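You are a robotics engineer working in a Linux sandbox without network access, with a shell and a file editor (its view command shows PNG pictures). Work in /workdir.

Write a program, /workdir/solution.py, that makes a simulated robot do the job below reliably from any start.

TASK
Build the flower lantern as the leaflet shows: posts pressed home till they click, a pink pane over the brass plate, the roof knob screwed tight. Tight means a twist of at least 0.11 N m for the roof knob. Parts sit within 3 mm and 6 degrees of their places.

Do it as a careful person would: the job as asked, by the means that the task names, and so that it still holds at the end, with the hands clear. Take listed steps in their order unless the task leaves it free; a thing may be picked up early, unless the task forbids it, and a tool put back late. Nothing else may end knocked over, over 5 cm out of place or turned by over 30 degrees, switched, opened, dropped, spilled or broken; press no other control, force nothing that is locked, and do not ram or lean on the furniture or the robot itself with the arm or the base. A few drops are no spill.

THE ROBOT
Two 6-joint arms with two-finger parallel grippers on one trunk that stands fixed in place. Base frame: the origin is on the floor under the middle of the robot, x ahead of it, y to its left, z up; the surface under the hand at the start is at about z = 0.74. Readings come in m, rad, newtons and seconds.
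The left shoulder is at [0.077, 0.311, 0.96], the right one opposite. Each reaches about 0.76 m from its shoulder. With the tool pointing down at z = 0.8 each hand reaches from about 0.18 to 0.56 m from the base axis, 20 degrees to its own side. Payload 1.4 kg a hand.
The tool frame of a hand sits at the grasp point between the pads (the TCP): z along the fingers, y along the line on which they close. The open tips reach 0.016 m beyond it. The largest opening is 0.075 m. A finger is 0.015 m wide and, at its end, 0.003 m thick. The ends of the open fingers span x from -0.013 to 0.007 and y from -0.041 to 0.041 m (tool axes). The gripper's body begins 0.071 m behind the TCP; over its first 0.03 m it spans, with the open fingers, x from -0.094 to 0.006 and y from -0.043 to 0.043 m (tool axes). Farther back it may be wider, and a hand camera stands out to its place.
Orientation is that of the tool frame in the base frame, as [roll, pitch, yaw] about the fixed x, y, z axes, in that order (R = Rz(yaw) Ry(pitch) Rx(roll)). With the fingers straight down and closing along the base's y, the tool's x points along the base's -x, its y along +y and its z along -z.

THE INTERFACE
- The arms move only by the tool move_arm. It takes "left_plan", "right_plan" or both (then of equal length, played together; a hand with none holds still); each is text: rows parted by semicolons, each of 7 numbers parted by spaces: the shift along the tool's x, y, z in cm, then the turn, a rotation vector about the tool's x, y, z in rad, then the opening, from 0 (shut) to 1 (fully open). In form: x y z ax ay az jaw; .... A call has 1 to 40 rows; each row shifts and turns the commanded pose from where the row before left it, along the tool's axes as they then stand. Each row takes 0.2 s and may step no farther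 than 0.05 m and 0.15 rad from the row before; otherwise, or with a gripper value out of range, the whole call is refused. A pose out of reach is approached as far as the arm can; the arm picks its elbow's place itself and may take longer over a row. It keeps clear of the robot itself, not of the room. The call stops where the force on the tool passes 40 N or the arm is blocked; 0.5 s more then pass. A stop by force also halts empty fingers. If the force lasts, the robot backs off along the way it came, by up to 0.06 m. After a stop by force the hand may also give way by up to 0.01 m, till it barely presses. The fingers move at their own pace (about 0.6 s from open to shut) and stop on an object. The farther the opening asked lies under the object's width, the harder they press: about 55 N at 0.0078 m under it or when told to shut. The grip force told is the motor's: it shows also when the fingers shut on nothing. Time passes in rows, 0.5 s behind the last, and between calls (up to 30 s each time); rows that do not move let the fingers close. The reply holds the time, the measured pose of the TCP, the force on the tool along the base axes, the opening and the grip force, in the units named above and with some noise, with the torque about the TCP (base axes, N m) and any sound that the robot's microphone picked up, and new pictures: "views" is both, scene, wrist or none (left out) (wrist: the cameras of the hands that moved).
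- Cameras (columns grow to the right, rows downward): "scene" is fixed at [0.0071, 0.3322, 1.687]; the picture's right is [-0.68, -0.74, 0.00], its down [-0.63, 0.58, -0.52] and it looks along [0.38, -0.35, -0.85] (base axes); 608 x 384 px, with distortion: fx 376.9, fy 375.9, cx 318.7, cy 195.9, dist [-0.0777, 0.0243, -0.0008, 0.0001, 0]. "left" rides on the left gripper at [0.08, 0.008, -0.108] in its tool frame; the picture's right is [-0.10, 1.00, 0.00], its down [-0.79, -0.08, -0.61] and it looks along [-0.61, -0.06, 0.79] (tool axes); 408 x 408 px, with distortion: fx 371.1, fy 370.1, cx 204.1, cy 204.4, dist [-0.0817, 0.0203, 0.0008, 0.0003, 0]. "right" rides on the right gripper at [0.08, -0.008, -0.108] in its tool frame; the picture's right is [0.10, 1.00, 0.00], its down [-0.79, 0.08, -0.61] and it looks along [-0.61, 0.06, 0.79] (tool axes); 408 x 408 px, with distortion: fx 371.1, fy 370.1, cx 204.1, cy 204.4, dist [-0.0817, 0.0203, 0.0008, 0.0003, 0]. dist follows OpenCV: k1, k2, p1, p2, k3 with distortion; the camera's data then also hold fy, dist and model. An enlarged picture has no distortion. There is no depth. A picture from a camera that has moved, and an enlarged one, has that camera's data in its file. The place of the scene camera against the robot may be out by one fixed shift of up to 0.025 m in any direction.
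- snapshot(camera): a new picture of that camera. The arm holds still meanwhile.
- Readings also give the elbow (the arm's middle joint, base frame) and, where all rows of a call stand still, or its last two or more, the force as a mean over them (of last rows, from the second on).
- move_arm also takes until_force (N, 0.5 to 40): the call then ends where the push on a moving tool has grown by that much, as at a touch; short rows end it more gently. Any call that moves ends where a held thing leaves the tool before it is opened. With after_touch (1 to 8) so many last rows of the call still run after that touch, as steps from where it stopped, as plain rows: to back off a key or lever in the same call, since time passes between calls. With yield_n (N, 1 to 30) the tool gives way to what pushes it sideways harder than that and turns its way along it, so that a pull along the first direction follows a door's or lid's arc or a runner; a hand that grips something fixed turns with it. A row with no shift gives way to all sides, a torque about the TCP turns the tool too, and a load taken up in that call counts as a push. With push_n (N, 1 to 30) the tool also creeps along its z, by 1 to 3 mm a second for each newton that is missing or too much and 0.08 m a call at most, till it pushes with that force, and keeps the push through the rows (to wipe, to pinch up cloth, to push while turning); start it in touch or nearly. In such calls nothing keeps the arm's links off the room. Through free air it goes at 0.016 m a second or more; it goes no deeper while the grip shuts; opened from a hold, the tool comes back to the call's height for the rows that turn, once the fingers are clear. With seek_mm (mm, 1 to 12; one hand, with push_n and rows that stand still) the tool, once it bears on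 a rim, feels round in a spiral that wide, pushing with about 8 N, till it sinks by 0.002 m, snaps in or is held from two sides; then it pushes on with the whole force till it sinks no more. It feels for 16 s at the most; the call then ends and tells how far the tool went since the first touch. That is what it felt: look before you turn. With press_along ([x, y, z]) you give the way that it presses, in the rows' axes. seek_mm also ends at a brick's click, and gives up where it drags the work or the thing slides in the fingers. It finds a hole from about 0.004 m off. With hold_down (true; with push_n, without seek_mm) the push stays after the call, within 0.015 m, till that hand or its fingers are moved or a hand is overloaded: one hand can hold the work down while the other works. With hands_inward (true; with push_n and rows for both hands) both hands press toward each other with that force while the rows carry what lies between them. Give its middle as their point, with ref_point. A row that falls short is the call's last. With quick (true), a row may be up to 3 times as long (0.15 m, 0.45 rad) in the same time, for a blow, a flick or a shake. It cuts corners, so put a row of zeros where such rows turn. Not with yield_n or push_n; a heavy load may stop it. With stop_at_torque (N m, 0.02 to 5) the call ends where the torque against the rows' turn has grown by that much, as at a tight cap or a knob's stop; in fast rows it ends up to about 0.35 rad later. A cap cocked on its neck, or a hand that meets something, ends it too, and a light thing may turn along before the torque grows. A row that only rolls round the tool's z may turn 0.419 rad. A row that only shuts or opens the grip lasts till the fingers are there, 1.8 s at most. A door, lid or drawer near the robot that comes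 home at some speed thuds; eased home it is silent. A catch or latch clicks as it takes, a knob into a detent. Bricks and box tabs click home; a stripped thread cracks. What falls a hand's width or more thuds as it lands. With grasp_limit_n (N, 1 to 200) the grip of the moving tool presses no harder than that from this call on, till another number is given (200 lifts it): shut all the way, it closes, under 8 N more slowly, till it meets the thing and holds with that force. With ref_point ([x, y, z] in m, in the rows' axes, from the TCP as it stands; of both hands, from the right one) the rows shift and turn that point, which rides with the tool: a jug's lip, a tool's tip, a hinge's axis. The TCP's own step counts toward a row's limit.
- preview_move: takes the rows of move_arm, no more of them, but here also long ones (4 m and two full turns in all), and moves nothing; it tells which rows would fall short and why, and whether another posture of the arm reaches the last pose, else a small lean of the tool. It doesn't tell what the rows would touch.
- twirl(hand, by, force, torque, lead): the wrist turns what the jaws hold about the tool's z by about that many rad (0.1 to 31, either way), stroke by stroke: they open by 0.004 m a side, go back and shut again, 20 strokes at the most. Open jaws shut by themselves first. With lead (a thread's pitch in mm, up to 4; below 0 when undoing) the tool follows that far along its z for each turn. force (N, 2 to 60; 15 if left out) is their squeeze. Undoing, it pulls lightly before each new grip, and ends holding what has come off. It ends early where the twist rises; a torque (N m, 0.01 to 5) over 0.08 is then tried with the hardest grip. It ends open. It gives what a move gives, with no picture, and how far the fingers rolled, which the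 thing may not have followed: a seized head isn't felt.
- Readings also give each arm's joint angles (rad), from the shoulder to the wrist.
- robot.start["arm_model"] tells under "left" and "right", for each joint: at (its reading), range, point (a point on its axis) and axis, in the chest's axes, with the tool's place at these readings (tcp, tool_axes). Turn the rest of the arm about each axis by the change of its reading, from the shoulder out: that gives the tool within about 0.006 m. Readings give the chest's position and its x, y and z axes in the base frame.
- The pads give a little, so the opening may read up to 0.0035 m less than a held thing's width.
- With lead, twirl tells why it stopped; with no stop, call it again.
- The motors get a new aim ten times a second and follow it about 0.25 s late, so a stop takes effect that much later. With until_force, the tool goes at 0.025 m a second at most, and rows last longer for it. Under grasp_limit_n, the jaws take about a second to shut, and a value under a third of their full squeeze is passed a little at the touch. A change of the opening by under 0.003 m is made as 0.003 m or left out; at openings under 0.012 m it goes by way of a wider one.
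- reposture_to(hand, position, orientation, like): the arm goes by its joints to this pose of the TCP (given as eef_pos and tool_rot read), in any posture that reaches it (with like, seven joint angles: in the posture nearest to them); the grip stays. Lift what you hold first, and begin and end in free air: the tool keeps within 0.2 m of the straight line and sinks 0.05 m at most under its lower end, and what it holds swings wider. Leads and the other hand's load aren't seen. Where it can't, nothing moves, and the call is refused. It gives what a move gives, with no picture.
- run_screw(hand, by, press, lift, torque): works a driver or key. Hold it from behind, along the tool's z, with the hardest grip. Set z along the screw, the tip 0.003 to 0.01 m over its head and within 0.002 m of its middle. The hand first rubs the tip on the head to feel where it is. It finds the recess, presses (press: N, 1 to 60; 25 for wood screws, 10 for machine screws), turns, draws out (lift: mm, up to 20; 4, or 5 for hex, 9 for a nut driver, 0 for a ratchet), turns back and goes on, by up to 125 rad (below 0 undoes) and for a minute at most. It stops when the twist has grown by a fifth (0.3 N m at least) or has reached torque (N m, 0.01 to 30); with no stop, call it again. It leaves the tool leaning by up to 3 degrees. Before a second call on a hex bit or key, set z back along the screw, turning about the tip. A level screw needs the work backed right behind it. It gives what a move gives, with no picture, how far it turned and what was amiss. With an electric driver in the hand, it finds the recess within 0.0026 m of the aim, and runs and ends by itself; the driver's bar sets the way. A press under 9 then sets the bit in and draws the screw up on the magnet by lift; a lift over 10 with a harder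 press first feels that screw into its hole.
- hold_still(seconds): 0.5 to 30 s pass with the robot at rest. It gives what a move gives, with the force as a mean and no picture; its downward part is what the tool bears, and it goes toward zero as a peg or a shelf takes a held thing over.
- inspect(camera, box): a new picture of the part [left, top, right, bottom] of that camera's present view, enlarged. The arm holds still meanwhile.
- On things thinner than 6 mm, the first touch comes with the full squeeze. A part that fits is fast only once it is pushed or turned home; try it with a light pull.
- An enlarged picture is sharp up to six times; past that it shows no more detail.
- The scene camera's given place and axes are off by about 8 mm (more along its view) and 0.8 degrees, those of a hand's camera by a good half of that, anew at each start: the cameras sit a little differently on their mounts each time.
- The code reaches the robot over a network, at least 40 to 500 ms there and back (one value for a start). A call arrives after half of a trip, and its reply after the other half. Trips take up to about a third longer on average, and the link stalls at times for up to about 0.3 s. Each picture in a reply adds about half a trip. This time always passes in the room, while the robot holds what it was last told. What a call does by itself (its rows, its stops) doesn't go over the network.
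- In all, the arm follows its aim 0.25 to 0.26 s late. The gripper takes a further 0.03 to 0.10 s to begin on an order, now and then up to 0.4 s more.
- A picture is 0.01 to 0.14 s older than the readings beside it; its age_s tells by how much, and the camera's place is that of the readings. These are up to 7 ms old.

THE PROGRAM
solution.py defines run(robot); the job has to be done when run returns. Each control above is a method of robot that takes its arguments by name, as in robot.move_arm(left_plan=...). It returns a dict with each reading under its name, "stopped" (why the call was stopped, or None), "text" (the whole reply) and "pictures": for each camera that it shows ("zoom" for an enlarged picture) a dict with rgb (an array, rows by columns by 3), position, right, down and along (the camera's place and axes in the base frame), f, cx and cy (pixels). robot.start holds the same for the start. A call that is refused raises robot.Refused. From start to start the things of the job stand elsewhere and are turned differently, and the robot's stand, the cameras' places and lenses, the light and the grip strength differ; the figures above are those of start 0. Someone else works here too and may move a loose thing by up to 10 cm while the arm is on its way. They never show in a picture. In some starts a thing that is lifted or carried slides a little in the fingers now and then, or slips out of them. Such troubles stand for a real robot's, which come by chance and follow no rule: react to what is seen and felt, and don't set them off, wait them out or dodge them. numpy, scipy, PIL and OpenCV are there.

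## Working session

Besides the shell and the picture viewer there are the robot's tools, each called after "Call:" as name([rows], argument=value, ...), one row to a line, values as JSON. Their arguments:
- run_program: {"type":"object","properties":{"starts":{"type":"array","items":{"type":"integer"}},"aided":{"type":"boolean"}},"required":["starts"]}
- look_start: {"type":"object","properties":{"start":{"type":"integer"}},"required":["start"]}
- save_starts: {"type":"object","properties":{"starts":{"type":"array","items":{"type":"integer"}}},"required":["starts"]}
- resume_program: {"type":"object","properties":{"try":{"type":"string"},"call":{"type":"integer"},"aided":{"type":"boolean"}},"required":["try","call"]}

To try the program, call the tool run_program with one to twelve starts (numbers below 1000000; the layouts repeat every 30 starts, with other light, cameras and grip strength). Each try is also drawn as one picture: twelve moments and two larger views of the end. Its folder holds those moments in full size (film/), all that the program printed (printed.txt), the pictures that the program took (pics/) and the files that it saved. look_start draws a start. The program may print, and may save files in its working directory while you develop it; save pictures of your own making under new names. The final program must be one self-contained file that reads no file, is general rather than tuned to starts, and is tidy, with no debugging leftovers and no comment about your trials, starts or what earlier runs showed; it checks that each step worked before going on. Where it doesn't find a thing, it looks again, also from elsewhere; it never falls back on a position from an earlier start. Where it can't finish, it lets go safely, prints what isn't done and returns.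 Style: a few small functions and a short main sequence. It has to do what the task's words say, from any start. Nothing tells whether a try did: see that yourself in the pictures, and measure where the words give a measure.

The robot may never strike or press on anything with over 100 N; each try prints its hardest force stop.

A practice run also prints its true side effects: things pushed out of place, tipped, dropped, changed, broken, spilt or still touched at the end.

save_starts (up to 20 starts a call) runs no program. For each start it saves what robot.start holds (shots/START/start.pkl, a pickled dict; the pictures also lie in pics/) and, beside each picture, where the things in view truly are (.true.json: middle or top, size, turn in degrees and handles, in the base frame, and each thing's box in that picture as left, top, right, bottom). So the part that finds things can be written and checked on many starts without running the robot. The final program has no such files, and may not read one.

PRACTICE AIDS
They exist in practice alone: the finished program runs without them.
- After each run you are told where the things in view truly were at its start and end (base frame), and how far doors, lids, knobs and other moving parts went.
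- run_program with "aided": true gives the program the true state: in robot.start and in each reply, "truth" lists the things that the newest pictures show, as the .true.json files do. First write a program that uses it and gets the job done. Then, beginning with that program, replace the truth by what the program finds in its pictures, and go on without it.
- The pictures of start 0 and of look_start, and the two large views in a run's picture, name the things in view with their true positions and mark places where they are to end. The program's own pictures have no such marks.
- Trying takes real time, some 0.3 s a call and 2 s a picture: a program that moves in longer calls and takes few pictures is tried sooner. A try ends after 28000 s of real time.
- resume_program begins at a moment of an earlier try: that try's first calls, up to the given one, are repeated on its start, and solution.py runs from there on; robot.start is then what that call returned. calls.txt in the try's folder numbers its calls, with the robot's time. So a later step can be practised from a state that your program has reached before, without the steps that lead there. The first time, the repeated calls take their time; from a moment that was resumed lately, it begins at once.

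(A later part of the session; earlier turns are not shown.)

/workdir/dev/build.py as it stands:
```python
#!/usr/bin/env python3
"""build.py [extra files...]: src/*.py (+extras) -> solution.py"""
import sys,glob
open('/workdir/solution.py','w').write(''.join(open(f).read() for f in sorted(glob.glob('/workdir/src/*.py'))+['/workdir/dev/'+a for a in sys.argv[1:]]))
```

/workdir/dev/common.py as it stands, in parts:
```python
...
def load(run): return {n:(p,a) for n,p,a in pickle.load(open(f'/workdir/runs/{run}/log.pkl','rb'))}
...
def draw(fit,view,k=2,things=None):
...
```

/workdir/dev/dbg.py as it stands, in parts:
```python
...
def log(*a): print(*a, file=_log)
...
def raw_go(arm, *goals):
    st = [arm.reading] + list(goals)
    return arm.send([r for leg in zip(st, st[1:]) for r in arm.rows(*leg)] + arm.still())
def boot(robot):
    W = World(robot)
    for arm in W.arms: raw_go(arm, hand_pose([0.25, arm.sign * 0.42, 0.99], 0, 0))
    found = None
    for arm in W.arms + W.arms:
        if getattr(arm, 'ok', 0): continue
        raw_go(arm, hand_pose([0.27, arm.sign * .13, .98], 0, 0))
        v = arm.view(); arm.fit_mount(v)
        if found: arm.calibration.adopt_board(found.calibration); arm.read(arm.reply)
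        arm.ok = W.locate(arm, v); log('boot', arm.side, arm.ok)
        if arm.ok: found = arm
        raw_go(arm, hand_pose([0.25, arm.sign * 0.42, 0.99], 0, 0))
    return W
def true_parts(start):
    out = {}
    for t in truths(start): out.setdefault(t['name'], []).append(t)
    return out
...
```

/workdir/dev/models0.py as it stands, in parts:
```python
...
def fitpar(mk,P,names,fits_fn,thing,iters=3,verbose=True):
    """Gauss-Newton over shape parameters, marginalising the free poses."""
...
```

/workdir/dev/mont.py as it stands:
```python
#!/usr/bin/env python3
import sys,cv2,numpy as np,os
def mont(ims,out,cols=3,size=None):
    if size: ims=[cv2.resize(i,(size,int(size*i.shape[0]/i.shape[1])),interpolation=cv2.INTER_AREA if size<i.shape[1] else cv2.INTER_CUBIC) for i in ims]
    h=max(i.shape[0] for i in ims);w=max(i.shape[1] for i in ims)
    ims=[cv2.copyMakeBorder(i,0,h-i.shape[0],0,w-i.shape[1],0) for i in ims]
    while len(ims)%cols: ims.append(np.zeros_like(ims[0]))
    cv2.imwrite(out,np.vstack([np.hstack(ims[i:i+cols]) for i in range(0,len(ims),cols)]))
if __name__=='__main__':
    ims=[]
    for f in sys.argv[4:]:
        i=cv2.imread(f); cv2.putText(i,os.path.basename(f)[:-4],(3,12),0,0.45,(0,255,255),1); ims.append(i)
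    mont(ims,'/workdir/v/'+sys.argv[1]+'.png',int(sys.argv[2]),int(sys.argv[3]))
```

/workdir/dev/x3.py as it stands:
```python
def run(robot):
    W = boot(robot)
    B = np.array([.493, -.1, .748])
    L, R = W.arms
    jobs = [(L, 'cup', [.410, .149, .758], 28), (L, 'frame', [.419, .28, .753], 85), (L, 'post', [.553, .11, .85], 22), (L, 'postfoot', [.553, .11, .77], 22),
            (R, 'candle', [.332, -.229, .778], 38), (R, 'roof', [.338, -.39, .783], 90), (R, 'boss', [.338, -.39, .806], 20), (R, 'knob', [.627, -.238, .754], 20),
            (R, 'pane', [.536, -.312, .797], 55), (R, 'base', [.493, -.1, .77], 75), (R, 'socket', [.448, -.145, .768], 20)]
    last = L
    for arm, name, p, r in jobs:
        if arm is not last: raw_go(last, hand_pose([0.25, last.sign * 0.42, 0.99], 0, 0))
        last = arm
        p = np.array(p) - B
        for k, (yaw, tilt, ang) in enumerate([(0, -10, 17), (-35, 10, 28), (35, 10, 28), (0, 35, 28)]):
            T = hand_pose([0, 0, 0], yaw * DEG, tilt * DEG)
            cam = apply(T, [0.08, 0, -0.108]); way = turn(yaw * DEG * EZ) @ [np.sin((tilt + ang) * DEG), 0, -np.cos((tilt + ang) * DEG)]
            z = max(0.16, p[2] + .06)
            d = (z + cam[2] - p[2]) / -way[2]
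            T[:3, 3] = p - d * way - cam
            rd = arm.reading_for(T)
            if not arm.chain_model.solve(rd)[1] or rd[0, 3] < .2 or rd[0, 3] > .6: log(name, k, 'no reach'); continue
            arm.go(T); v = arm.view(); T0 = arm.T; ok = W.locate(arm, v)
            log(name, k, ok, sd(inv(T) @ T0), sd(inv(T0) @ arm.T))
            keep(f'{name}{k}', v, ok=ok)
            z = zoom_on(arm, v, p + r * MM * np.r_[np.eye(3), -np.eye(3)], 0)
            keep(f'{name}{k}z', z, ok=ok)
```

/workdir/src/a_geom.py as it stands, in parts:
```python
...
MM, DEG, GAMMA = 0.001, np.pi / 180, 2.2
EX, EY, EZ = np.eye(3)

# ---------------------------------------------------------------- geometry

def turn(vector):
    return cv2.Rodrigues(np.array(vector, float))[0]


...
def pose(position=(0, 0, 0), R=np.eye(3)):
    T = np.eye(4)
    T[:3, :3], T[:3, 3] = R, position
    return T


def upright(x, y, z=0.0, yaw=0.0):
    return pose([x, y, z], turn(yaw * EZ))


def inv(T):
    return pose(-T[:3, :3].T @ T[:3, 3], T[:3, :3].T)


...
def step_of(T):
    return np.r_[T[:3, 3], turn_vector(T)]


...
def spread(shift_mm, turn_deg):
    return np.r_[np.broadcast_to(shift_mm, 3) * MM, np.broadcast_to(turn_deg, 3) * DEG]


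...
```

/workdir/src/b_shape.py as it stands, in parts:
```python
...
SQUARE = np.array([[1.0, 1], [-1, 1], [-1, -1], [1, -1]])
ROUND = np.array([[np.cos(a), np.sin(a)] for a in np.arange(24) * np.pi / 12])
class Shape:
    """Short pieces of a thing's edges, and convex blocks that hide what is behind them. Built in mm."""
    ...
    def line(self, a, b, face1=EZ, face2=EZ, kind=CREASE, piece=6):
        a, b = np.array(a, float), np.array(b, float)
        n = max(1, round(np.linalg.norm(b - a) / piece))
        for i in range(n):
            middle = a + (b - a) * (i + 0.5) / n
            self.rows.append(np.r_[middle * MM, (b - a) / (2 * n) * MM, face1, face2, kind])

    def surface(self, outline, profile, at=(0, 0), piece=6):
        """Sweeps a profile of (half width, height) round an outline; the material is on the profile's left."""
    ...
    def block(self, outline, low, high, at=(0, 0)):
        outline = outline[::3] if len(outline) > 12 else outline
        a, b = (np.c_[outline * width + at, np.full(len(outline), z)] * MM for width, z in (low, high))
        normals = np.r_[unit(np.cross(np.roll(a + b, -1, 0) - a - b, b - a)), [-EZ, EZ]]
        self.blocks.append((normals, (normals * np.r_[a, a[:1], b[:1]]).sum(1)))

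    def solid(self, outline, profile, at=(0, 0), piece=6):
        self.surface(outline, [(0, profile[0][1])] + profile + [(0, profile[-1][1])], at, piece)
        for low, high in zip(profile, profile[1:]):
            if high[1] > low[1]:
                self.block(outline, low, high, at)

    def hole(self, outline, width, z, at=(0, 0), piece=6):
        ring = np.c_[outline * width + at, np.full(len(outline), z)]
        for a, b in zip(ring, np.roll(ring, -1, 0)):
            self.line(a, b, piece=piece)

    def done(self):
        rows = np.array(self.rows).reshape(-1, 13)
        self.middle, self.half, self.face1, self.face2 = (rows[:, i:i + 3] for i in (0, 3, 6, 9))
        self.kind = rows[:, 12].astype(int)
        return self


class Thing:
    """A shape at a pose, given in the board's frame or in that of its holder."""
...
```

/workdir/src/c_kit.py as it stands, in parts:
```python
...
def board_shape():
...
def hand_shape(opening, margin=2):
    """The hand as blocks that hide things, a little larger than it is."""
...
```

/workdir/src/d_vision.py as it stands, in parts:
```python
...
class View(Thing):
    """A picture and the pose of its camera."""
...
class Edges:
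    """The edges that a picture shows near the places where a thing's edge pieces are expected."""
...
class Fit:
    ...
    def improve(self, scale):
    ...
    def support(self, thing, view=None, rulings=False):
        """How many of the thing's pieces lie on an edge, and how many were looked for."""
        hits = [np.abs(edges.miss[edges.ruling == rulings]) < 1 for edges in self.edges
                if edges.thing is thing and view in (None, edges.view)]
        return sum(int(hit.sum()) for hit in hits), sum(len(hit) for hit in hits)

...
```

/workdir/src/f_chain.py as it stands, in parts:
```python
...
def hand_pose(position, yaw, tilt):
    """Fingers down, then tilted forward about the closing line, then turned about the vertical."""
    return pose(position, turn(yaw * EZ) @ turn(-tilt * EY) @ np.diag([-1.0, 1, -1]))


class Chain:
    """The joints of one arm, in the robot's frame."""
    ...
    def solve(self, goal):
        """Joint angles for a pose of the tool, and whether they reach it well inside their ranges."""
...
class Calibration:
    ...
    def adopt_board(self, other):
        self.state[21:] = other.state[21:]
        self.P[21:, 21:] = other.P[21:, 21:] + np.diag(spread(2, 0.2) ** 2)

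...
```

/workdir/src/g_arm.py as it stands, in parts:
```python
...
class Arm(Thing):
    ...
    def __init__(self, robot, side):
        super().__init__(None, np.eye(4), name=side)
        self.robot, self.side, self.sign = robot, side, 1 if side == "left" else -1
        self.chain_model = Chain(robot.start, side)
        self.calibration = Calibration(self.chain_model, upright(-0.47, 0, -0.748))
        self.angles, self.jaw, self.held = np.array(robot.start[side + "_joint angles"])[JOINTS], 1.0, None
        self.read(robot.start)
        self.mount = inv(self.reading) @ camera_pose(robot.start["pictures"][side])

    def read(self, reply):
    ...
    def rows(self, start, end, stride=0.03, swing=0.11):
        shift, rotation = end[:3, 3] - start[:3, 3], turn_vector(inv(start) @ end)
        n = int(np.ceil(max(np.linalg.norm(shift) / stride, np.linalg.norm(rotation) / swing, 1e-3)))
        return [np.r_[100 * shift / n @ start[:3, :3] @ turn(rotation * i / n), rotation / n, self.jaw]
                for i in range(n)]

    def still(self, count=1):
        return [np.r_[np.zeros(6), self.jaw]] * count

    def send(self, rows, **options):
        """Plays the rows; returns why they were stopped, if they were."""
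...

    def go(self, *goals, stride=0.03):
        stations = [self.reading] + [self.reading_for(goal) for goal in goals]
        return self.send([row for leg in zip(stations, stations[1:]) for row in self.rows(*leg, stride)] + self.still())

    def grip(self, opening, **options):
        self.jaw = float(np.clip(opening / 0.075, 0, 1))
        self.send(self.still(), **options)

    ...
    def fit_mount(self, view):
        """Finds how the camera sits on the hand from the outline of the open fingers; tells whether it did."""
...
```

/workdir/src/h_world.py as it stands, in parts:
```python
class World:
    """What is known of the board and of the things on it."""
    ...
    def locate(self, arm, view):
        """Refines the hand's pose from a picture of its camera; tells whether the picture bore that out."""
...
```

```bash
cd /workdir && python3 - <<'E'
s=open('src/h_world.py').read()
s+='''
    def find_board(self):
        """Each hand looks over the middle of the table till it knows where it is on the board."""
        knowing = None
        for across, yaw in ((0.1, 0), (0.0, -15), (0.2, 0), (0.05, 15)):
            for arm in self.arms:
                if arm.located:
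                    continue
                arm.go_by_readings(hand_pose([0.28, arm.sign * across, 0.98], arm.sign * yaw * DEG, -5 * DEG))
                view = arm.view()
                if knowing:
                    arm.calibration.adopt_board(knowing.calibration)
                    arm.read(arm.reply)
                arm.located = arm.fit_mount(view) and self.locate(arm, view)
                knowing = arm if arm.located else knowing
                arm.go_by_readings(arm.home)
        if not all(arm.located for arm in self.arms):
            raise Trouble("the work board was not found")
'''
open('src/h_world.py','w').write(s)
s=open('src/g_arm.py').read()
i=s.index('    def go(self'); j=s.index('    def grip(')
s=s[:i]+'''    def go_by_readings(self, *readings, stride=0.03):
        legs = zip((self.reading, *readings), readings)
        return self.send([row for leg in legs for row in self.rows(*leg, stride)] + self.still())

    def go(self, *goals, stride=0.03):
        return self.go_by_readings(*map(self.reading_for, goals), stride=stride)

'''+s[j:]
s=s.replace("        self.read(robot.start)\n","        self.home, self.located = hand_pose([0.25, self.sign * 0.42, 0.99], 0, 0), False\n        self.read(robot.start)\n")
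open('src/g_arm.py','w').write(s)
s=open('src/a_geom.py').read()
s=s.replace('''

# ---------------------------------------------------------------- geometry''','''

class Trouble(Exception):
    """A step did not work."""


# ---------------------------------------------------------------- geometry''')
open('src/a_geom.py','w').write(s)
s=open('dev/dbg.py').read()
i=s.index('def boot('); j=s.index('def true_parts')
s=s[:i]+'''def boot(robot):
    W = World(robot)
    for arm in W.arms: raw_go(arm, arm.home)
    W.find_board(); log('board', -W.arms[0].calibration.state[21:24] + [.47, 0, .748], -W.arms[1].calibration.state[21:24] + [.47, 0, .748])
    return W
'''+s[j:]
open('dev/dbg.py','w').write(s)
s=open('dev/x3.py').read()
i=s.index('    B = np'); j=s.index('    last = L')
s=s[:i]+'''    B = np.array([.443, -.1, .748])
    L, R = W.arms
    jobs = [(L, 'frame', [.304, .139, .753], 85), (L, 'post', [.503, .11, .855], 18), (L, 'postall', [.503, .11, .81], 62), (L, 'candle', [.418, .143, .778], 38),
            (R, 'cup', [.288, -.077, .758], 28), (R, 'knob', [.593, -.188, .754], 20), (R, 'roof', [.323, -.273, .783], 90), (R, 'boss', [.323, -.273, .806], 20), (R, 'pane', [.486, -.312, .797], 55), (R, 'socket', [.398, -.145, .768], 20)]
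'''+s[j:]
s=s.replace("(0, 35, 28)]","(0, 35, 28), (-70, 10, 28), (70, 10, 28)]").replace("rd[0, 3] < .2 ","rd[0, 3] < .19 ")
open('dev/x3.py','w').write(s)
E
cd dev && ./build.py dbg.py x3.py
```

```text
(no output)
```

Call:
run_program(starts=[10])

```text
start 10: the program ran to its end; ended at 214 s after 138 calls; force stops 0; side effects: none; picture: runs/013_start10/film.png
truly, at the start (base frame, m): candle cup middle [0.288, -0.077, 0.758], turned -70.0 degrees; battery candle middle [0.418, 0.143, 0.778], turned 136.0 degrees; flower pane middle [0.486, -0.252, 0.797], turned 0.0 degrees; flower pane middle [0.486, -0.312, 0.797], turned 0.0 degrees; flower pane middle [0.486, -0.432, 0.797], turned 0.0 degrees; flower pane middle [0.486, -0.372, 0.797], turned 0.0 degrees; top frame middle [0.304, 0.139, 0.753], turned 91.0 degrees; lantern roof middle [0.323, -0.273, 0.783], turned 143.0 degrees; lantern post middle [0.503, 0.23, 0.807], turned -90.0 degrees; lantern post middle [0.503, 0.17, 0.807], turned -90.0 degrees; lantern post middle [0.503, 0.11, 0.807], turned -90.0 degrees; lantern post middle [0.503, 0.05, 0.807], turned -90.0 degrees; roof knob middle [0.593, -0.188, 0.754], turned 170.0 degrees
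truly, at the end (base frame, m): candle cup middle [0.288, -0.077, 0.758], turned -70.0 degrees; battery candle middle [0.418, 0.143, 0.778], turned 136.0 degrees; flower pane middle [0.486, -0.252, 0.797], turned 0.0 degrees; flower pane middle [0.486, -0.312, 0.797], turned 0.0 degrees; flower pane middle [0.486, -0.432, 0.797], turned 0.0 degrees; flower pane middle [0.486, -0.372, 0.797], turned 0.0 degrees; top frame middle [0.304, 0.139, 0.753], turned 91.0 degrees; lantern roof middle [0.323, -0.273, 0.783], turned 143.0 degrees; lantern post middle [0.503, 0.23, 0.807], turned -90.0 degrees; lantern post middle [0.503, 0.17, 0.807], turned -90.0 degrees; lantern post middle [0.503, 0.11, 0.807], turned -90.0 degrees; lantern post middle [0.503, 0.05, 0.807], turned -90.0 degrees; roof knob middle [0.593, -0.188, 0.754], turned 170.0 degrees; work board middle [0.398, -0.1, 0.753], turned -90.0 degrees; lantern base middle [0.443, -0.1, 0.763], turned -90.0 degrees; lantern leaflet middle [0.713, -0.198, 0.873], turned -83.0 degrees
```

```bash
cd /workdir && grep -c True runs/013_start10/log.txt;  grep -v True runs/013_start10/log.txt | tr '\n' ';'; dev/mont.py a 9 172 runs/013_start10/*z.jpg
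```

```text
42
board [ 0.45 -0.09  0.75] [ 0.45 -0.1   0.75];frame 3 no reach;frame 5 no reach;post 0 no reach;post 5 no reach;postall 0 no reach;postall 5 no reach;candle 0 no reach;cup 3 no reach;cup 4 no reach;knob 0 no reach;knob 1 no reach;knob 4 no reach;knob 5 no reach;roof 3 no reach;boss 3 no reach;pane 0 no reach;socket 0 no reach;socket 3 no reach;
```

View /workdir/v/a.png

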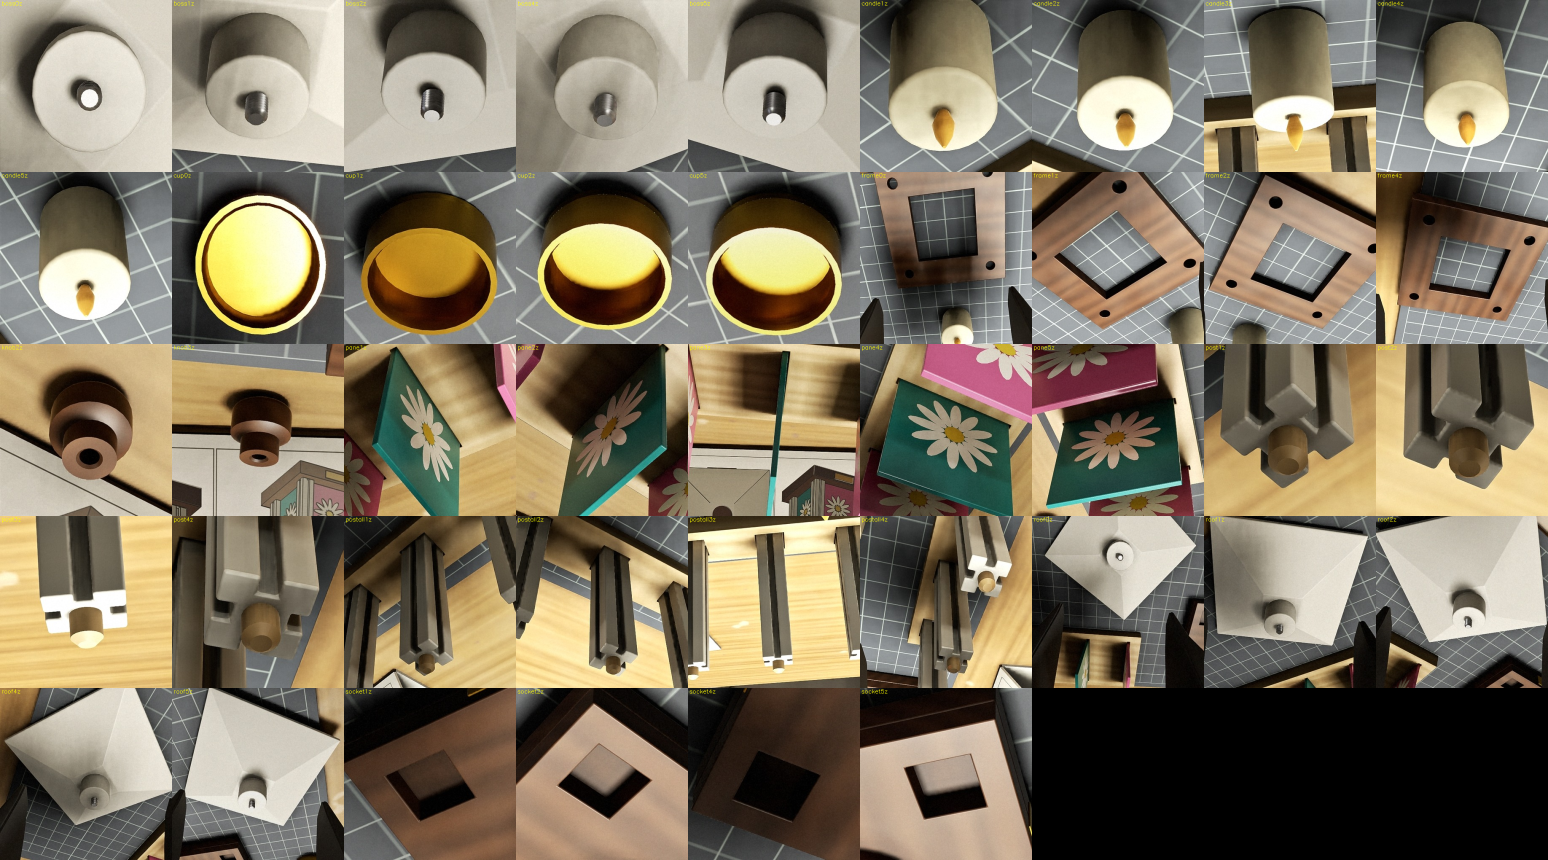

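```bash
cd /workdir/dev && cat > t13.py <<'E'
from common import *
exec(open('models0.py').read().split('def fitpar')[0].split('PAR=')[0][:0]+'def fitpar'+open('models0.py').read().split('def fitpar')[1])
def pairs(run,names):
    out=[]
    for n in names:
        for f in sorted(glob.glob(f'/workdir/runs/{run}/{n}?.pkl')):
            d=pickle.load(open(f,'rb')); z=pickle.load(open(f[:-4]+'z.pkl','rb'))
            if not d['ok']: continue
            h=Thing(hand_shape(.075),d['T']@inv(d['mount']))
            out.append((h,View(d['pic'],d['mount'],h),View(z['pic'],d['mount'],h)))
    return out
class MFit(Fit):
    def __init__(s,P,board,thing,sig,radii):
        s.free={h:spread(1,.2) for h,_,_ in P}; s.free[thing]=sig; s.nodes=list(s.free); s.expected={n:n.local.copy() for n in s.free}
        for r in radii:
            s.edges=[Edges(v,t,[board,thing,h],min(r,4) if t is board else r) for h,a,z in P for v,t in((a,board),(z,thing))]
            s.edges=[e for e in s.edges if len(e.index)]
            for sc in np.geomspace(r*.7,max(.7,r*.2),5): s.improve(sc)
board=Thing(board_shape(),np.eye(4))
def cup(P):
    s=Shape(); s.surface(ROUND,[(0,0),(P['ro'],0),(P['ro'],P['h']),(P['ri'],P['h']),(P['ri'],P['f']),(0,P['f'])],piece=12); return s.done()
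def candle(P):
    s=Shape(); s.solid(ROUND,[(P['r'],0),(P['r'],P['h'])],piece=12); s.solid(ROUND[::2],[(2.2,P['h']+1),(P['fr'],P['fz']),(1,61)],piece=12); return s.done()
def frame(P):
    s=Shape(); s.surface(SQUARE,[(P['wi'],0),(P['w'],0),(P['w'],P['h']),(P['wi'],P['h']),(P['wi'],0),(P['w'],0)],piece=11.7)
    for c in SQUARE*P['p']: s.hole(ROUND[::2],P['r'],P['h'],c)
    for c in ((1,0),(0,1),(-1,0),(0,-1)): s.block(SQUARE*[(15,60)[c[0]==0],(15,60)[c[1]==0]],(1,0),(1,P['h']),np.array(c)*45.5)
    return s.done()
def roof(P):
    s=Shape(); s.solid(SQUARE,[(P['w'],P['z0']),(P['w'],P['z1']),(P['w2'],P['z2'])],piece=11.7)
    s.solid(ROUND,[(P['r'],P['z2']),(P['r'],P['z3'])],piece=15); s.solid(ROUND[::2],[(P['rs'],P['z3']),(P['rs'],P['z4']),(P['rt'],P['z5'])],piece=15); return s.done()
def post(P):
    s=Shape(); w,g,d,h=P['w'],P['g'],P['d'],P['h']
    for k in range(4):
        R=turn(k*np.pi/2*EZ); o=np.array([[w,-w,h],[w,-g,h],[d,-g,h],[d,g,h],[w,g,h],[w,w,h]])@R.T
        for a,b in zip(o,o[1:]): s.line(a,b,piece=12)
        for p,f2 in((o[1],EX),(o[4],EX),(o[5],EY)): s.line(p*[1,1,0]+20*EZ,p,R@EX,R@f2,piece=11)
    s.block(SQUARE,(w,0),(w,h)); s.solid(ROUND[::2],[(P['r'],h),(P['r'],P['z1']),(P['r2'],P['z2'])],piece=12); return s.done()
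def pane(P):
    s=Shape(); s.solid(SQUARE*[P['w'],P['t']],[(1,0),(1,P['h'])],piece=9); return s.done()
def knob(P):
    s=Shape(); s.solid(ROUND,[(P['rs'],0),(P['rs'],P['z1']),(P['r'],P['z2']),(P['r'],P['z3']),(P['r4'],P['z4']),(P['r5'],28)],piece=15);
    for a,b in zip(ROUND[::2],np.roll(ROUND[::2],-1,0)): s.line([*a*P['rh'],0],[*b*P['rh'],0],-EZ,-EZ)
    return s.done()
r='013_start10'; r0='011_start0'
J=dict(cup=(cup,dict(ro=22,ri=19.3,h=20,f=3),r,['cup'],upright(-.155,.023)),
 candle=(candle,dict(r=18,h=45,fr=3.8,fz=52),r,['candle'],upright(-.025,.243)),
 frame=(frame,dict(w=61,wi=30,h=11,p=45,r=5),r,['frame'],upright(-.139,.239,0,DEG)),
 roof=(roof,dict(w=66,z0=7,z1=10,w2=20,z2=40,r=15,z3=60,rs=4,z4=68,rt=2.6,z5=70),r,['roof','boss'],upright(-.12,-.173,0,143*DEG)),
 post=(post,dict(w=10,g=2.5,d=6,h=110,r=4,z1=116,r2=2.5,z2=118),r,['post','postall'],upright(.06,.21)),
 pane=(pane,dict(w=38,t=1.5,h=98),r,['pane'],upright(.043,-.212)),
 knob=(knob,dict(rs=8.5,z1=9,r=14,z2=13,z3=23,r4=11,z4=26.5,r5=6,rh=3.5),r,['knob'],upright(.15,-.088,.02)@pose(R=turn(np.pi*EX))),
 knob2=(knob,dict(rs=8.5,z1=9,r=14,z2=13,z3=23,r4=11,z4=26.5,r5=6,rh=3.5),r0,['knob'],upright(.134,-.138,-.008)))
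if __name__=='__main__':
  ims=[]
  for n in sys.argv[1:]:
    mk,P,run,names,T=J[n]; PP=pairs(run,names); th=Thing(mk(P),T); sig=spread([2,2,.01],[.01,.01,2]) if n not in('pane','post') else spread([2,2,.01],[2,2,2])
    for rad in((24,12),(12,6),(6,3)): fitpar(mk,P,list(P),lambda:[MFit(PP,board,th,sig,rad)],th,iters=2,verbose=rad[0]==6)
    f=MFit(PP,board,th,sig,(4,2)); print(n,step_of(th.T)/spread(1,1),f.support(th))
    ims+=[draw(f,z,1) for _,_,z in (PP[1:2]+PP[-1:])]
  mont(ims,'/workdir/v/a.png',4,385)
E
python3 t13.py cup candle frame roof post pane knob knob2
```

```text
ro=22.10(0.02) ri=19.10(0.03) h=20.31(0.12) f=4.22(0.14)
cup [-155.01   23.22    0.01    0.     -0.01   -0.8 ] (182, 305)
r=18.01(0.02) h=44.23(0.07) fr=3.71(0.06) fz=51.21(0.40)
candle [-25.08 243.21  -0.01   0.    -0.01  -2.11] (185, 318)
w=60.66(0.05) wi=30.52(0.11) h=11.21(0.12) p=44.98(0.04) r=5.19(0.04)
frame [-138.9   239.01    0.     -0.     -0.01    1.01] (378, 463)
w=65.76(0.05) z0=7.55(0.23) z1=11.29(0.12) w2=18.95(0.34) z2=40.70(0.18) r=14.61(0.03) z3=61.07(0.14) rs=3.75(0.04) z4=68.51(0.16) rt=2.47(0.04) z5=70.52(0.15)
roof [-119.96 -172.95    0.      0.01   -0.01  143.43] (515, 1113)
w=9.83(0.02) g=2.53(0.02) d=5.95(0.06) h=110.25(0.12) r=4.02(0.02) z1=116.51(0.13) r2=2.27(0.02) z2=118.45(0.12)
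post [ 60.07 210.16  -0.     0.17  -0.06   0.02] (517, 641)
w=38.10(0.05) t=1.53(0.03) h=98.67(0.18)
pane [  42.91 -210.      0.      1.48   -0.2    -0.05] (183, 202)
rs=9.04(0.04) z1=9.06(0.08) r=14.12(0.07) z2=13.52(0.21) z3=23.16(0.14) r4=12.54(0.61) z4=24.65(0.42) r5=6.00(5.00) rh=3.49(0.14)
knob [ 149.99  -87.25   20.   -180.     -1.11   -0.  ] (114, 170)
rs=8.91(0.14) z1=9.17(0.25) r=14.09(0.05) z2=12.35(0.22) z3=23.05(0.22) r4=10.99(0.85) z4=26.29(0.56) r5=6.00(5.00) rh=3.50(5.00)
knob2 [ 133.9  -137.47   -8.      0.     -0.     -0.31] (61, 142)
```

View /workdir/v/a.png

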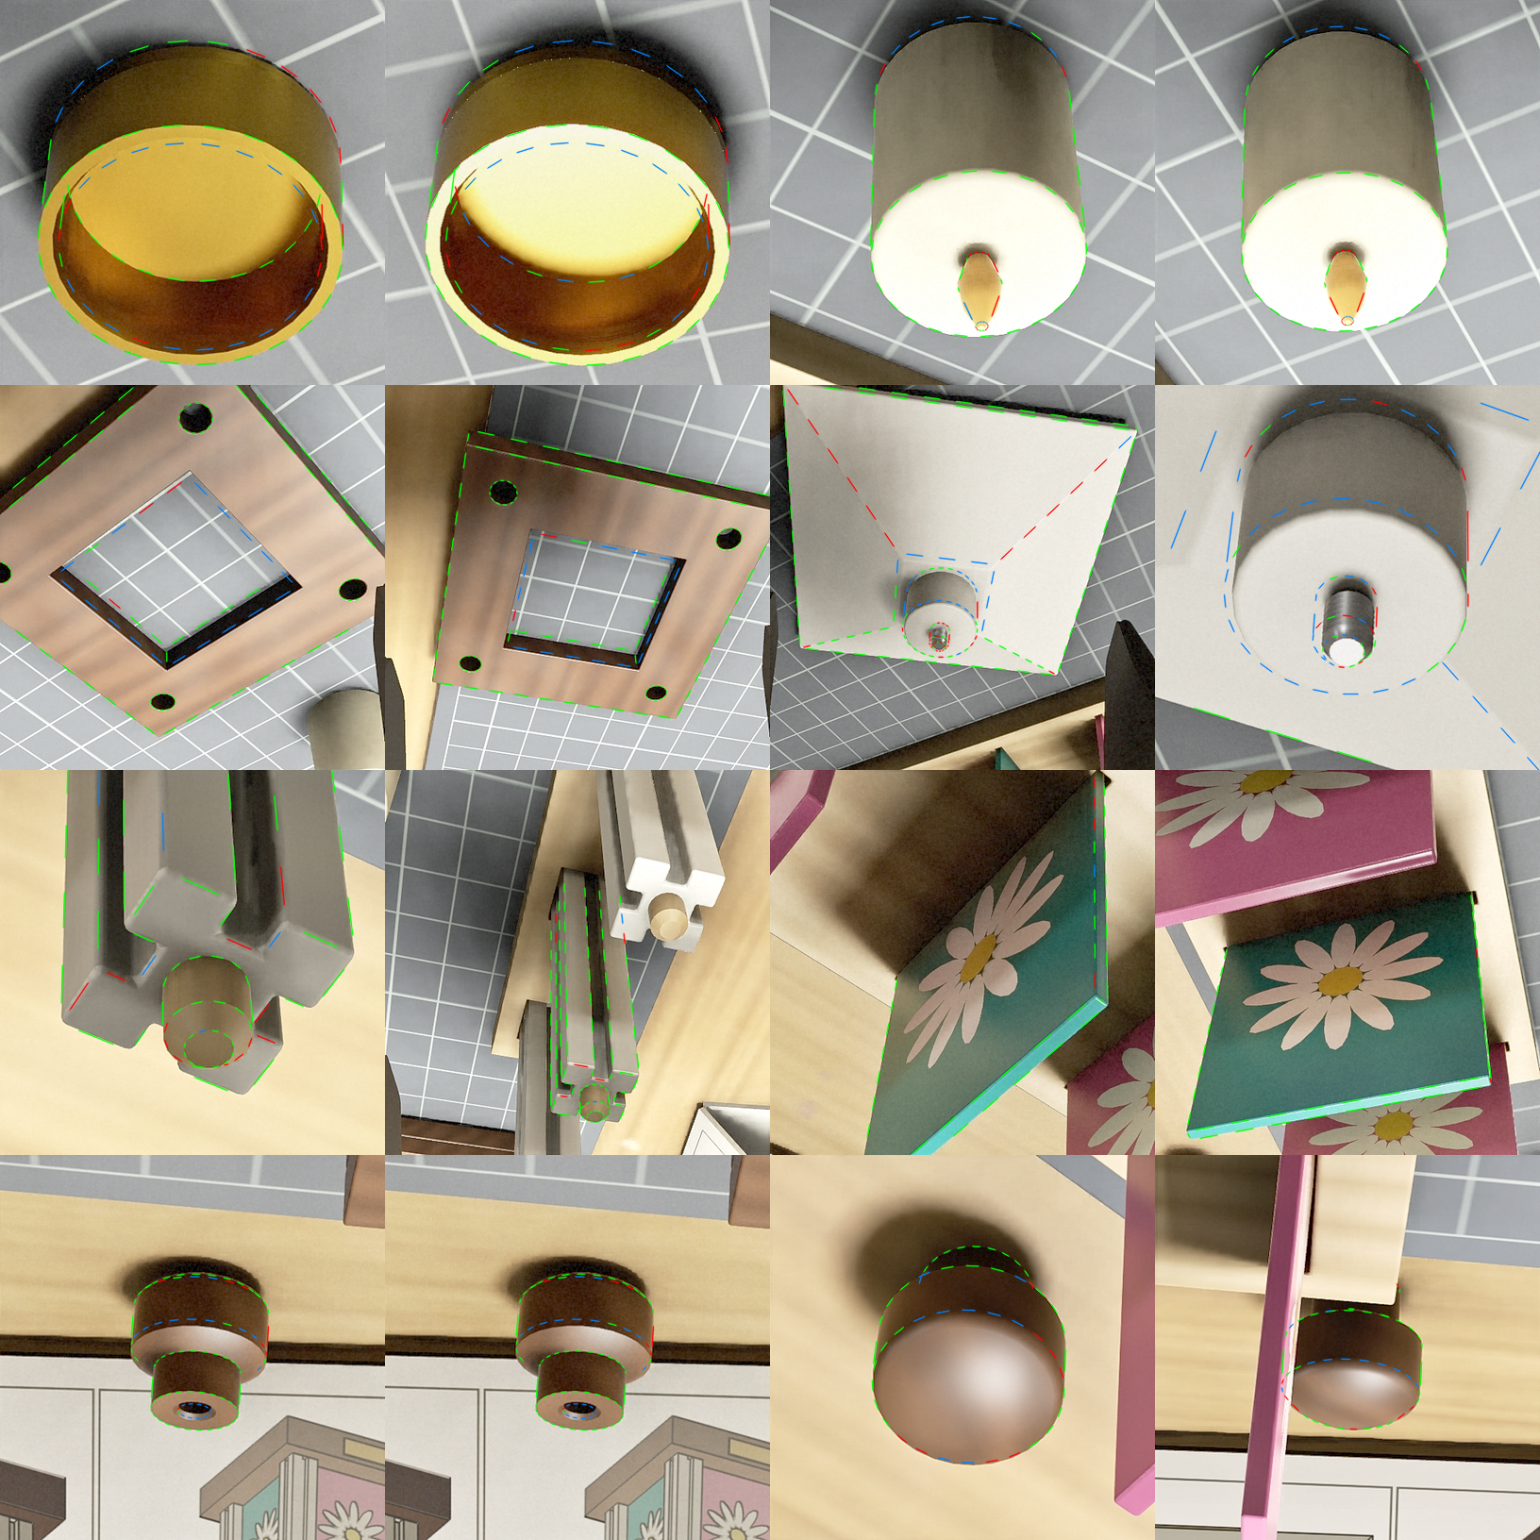

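```bash
cd /workdir/dev && grep -l leaflet ../shots/*/pics/*.true.json | wc -l; python3 - <<'E'
from common import *
for s in range(30):
    allt=sum([json.load(open(f))['things'] for f in glob.glob(f'/workdir/shots/{s}/pics/*.true.json')],[])
    ps=[x['centre'] for x in allt if x['name']=='lantern post']; qs=[x['centre'] for x in allt if x['name']=='flower pane']
    bx=round(ps[0][0]-.06,3) if ps else round(qs[0][0]-.043,3)
    by=round(min(p[1] for p in ps)-.15,2) if len({p[1] for p in ps})==4 else round(max(q[1] for q in qs)+.152,2)
    d={t['name']:t for t in allt}
    print(s,bx,by,' '.join(f"{n.split()[-1]}({(t['centre'][0]-bx)*1e3:.0f},{(t['centre'][1]-by)*1e3:.0f}{' t%d'%t['tilt'] if t['tilt'] else ''})"+(str(t['size'])+str(t['yaw']) if 'leaf' in n else '') for n,t in sorted(d.items()) if n.split()[-1] in('cup','candle','knob','roof','frame','leaflet')))
st=pickle.load(open('/workdir/shots/0/start.pkl','rb'))
C={s:Chain(st,s) for s in('left','right')}
for bx,by in((.493,-.2),(.493,-.1),(.493,0),(.443,0),(.443,-.1)):
    r=[]
    for t in(0,10,20,30,45,60,75):
        ok=[y for y in range(-130,131,10) if C['right'].solve(hand_pose([bx,by,.963],y*DEG,t*DEG))[1]]
        r.append(f'{t}:{ok[0]}..{ok[-1]}({len(ok)})' if ok else f'{t}:-')
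    print(bx,by,*r)
E
```

```text
0
0 0.493 -0.1 candle(-161,-129) cup(-83,249) roof(-155,-290) knob(134,-138) frame(-74,380 t5)
1 0.493 -0.1 candle(-165,-116) cup(114,27 t17) roof(-125,-241) knob(-180,8) frame(-132,199)
2 0.493 0.1 cup(-31,128) roof(-134,-349) frame(-54,307)
3 0.493 -0.05 candle(-214,241 t17) cup(-187,160) roof(-153,-340) knob(-140,-195) frame(-52,247)
4 0.493 0.0 candle(10,356) cup(-136,71) roof(-163,-275) frame(-143,334)
5 0.493 -0.05 candle(-153,-167) cup(-95,176) roof(-130,-312) knob(120,-141) frame(-115,331)
6 0.443 0.05 candle(-181,220) cup(-64,-147) roof(-163,-290) knob(-145,-119) frame(-114,364)
7 0.443 -0.05 candle(-34,-143) cup(-156,-115) roof(-141,-359) knob(-162,155) frame(-48,257)
8 0.493 -0.05 candle(17,224) cup(-116,12) roof(-139,-297) knob(-165,80) frame(-152,279)
9 0.443 -0.05 candle(-177,280) cup(-141,-95) roof(-118,-322) knob(7,-110) frame(-60,366)
10 0.443 -0.1 candle(-25,243) cup(-155,23) roof(-120,-173) knob(150,-88 t180) frame(-139,239)
11 0.443 0.05 candle(-178,102) cup(-135,8) roof(-144,-320) knob(-116,-54) frame(-143,243)
12 0.493 -0.1 candle(-101,-117) cup(-39,124) roof(-114,-388 t12) knob(-185,82) frame(-124,304)
13 0.493 -0.1 candle(-25,-103) cup(-214,-24 t12) roof(-97,-397 t9) knob(-191,64) frame(-68,324)
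14 0.443 0.0 candle(-3,292) cup(-192,96) roof(-157,-241) knob(121,-395) frame(-138,281)
15 0.493 0.0 candle(-191,133) cup(-98,221) roof(-158,-255) knob(-131,-133) frame(-115,371)
16 0.493 -0.05 candle(10,207) cup(-165,-51) roof(-110,-344) knob(-50,-150) frame(-55,328)
17 0.443 -0.05 candle(-142,166) cup(-214,133 t12) roof(-91,-259) knob(-130,-24) frame(-79,353)
18 0.493 -0.2 candle(-107,-11) cup(114,-12 t17) roof(-106,-328) knob(-126,-168) frame(-112,359)
19 0.493 -0.1 candle(20,424 t90) cup(-28,120) roof(-121,-316) knob(-130,38) frame(-123,363)
20 0.493 0.05 candle(-156,73) cup(-71,176) roof(-145,-268) knob(-210,89) frame(-48,358)
21 0.493 -0.1 candle(-112,-114) cup(-126,98) roof(-146,-306) knob(-128,29) frame(-52,275)
22 0.493 -0.1 candle(-89,238) cup(-207,202 t15) roof(-152,-339) knob(122,-53) frame(-126,371)
23 0.493 -0.1 candle(-29,359) cup(-94,220) roof(-166,-311) knob(-181,-194) frame(-166,348)
24 0.493 -0.1 candle(-146,-120) cup(-176,121) roof(-144,-364) knob(-144,-182) frame(-79,314)
25 0.493 -0.2 candle(-148,-29) cup(-199,292 t22) roof(-140,-218) knob(-165,46) frame(-39,303)
26 0.493 0.0 candle(-87,140) cup(-151,-92) roof(-116,-247) knob(-174,95) frame(-110,359)
27 0.443 -0.1 candle(-65,222) cup(113,-17 t18) roof(-125,-176) knob(11,-112) frame(-50,364)
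28 0.443 0.1 candle(-193,51) cup(-210,-80 t14) roof(-134,-325) knob(-128,-188) frame(-114,355)
29 0.493 -0.1 candle(-181,-108) cup(-53,142) roof(-140,-287) knob(-111,74) frame(-86,347)
0.493 -0.2 0:-100..130(3) 10:-50..80(14) 20:-60..90(16) 30:-60..90(16) 45:-60..90(16) 60:-60..90(16) 75:-60..80(15)
0.493 -0.1 0:- 10:- 20:-40..80(13) 30:-40..90(14) 45:-50..100(16) 60:-50..100(16) 75:-40..90(14)
0.493 0 0:- 10:- 20:- 30:-10..80(10) 45:-30..100(14) 60:-30..100(14) 75:-30..100(14)
0.443 0 0:- 10:- 20:-20..90(12) 30:-30..100(14) 45:-30..110(15) 60:-30..110(15) 75:-30..110(15)
0.443 -0.1 0:-90..130(6) 10:-60..110(18) 20:-50..110(17) 30:-50..110(17) 45:-50..110(17) 60:-50..100(16) 75:-40..100(15)
```

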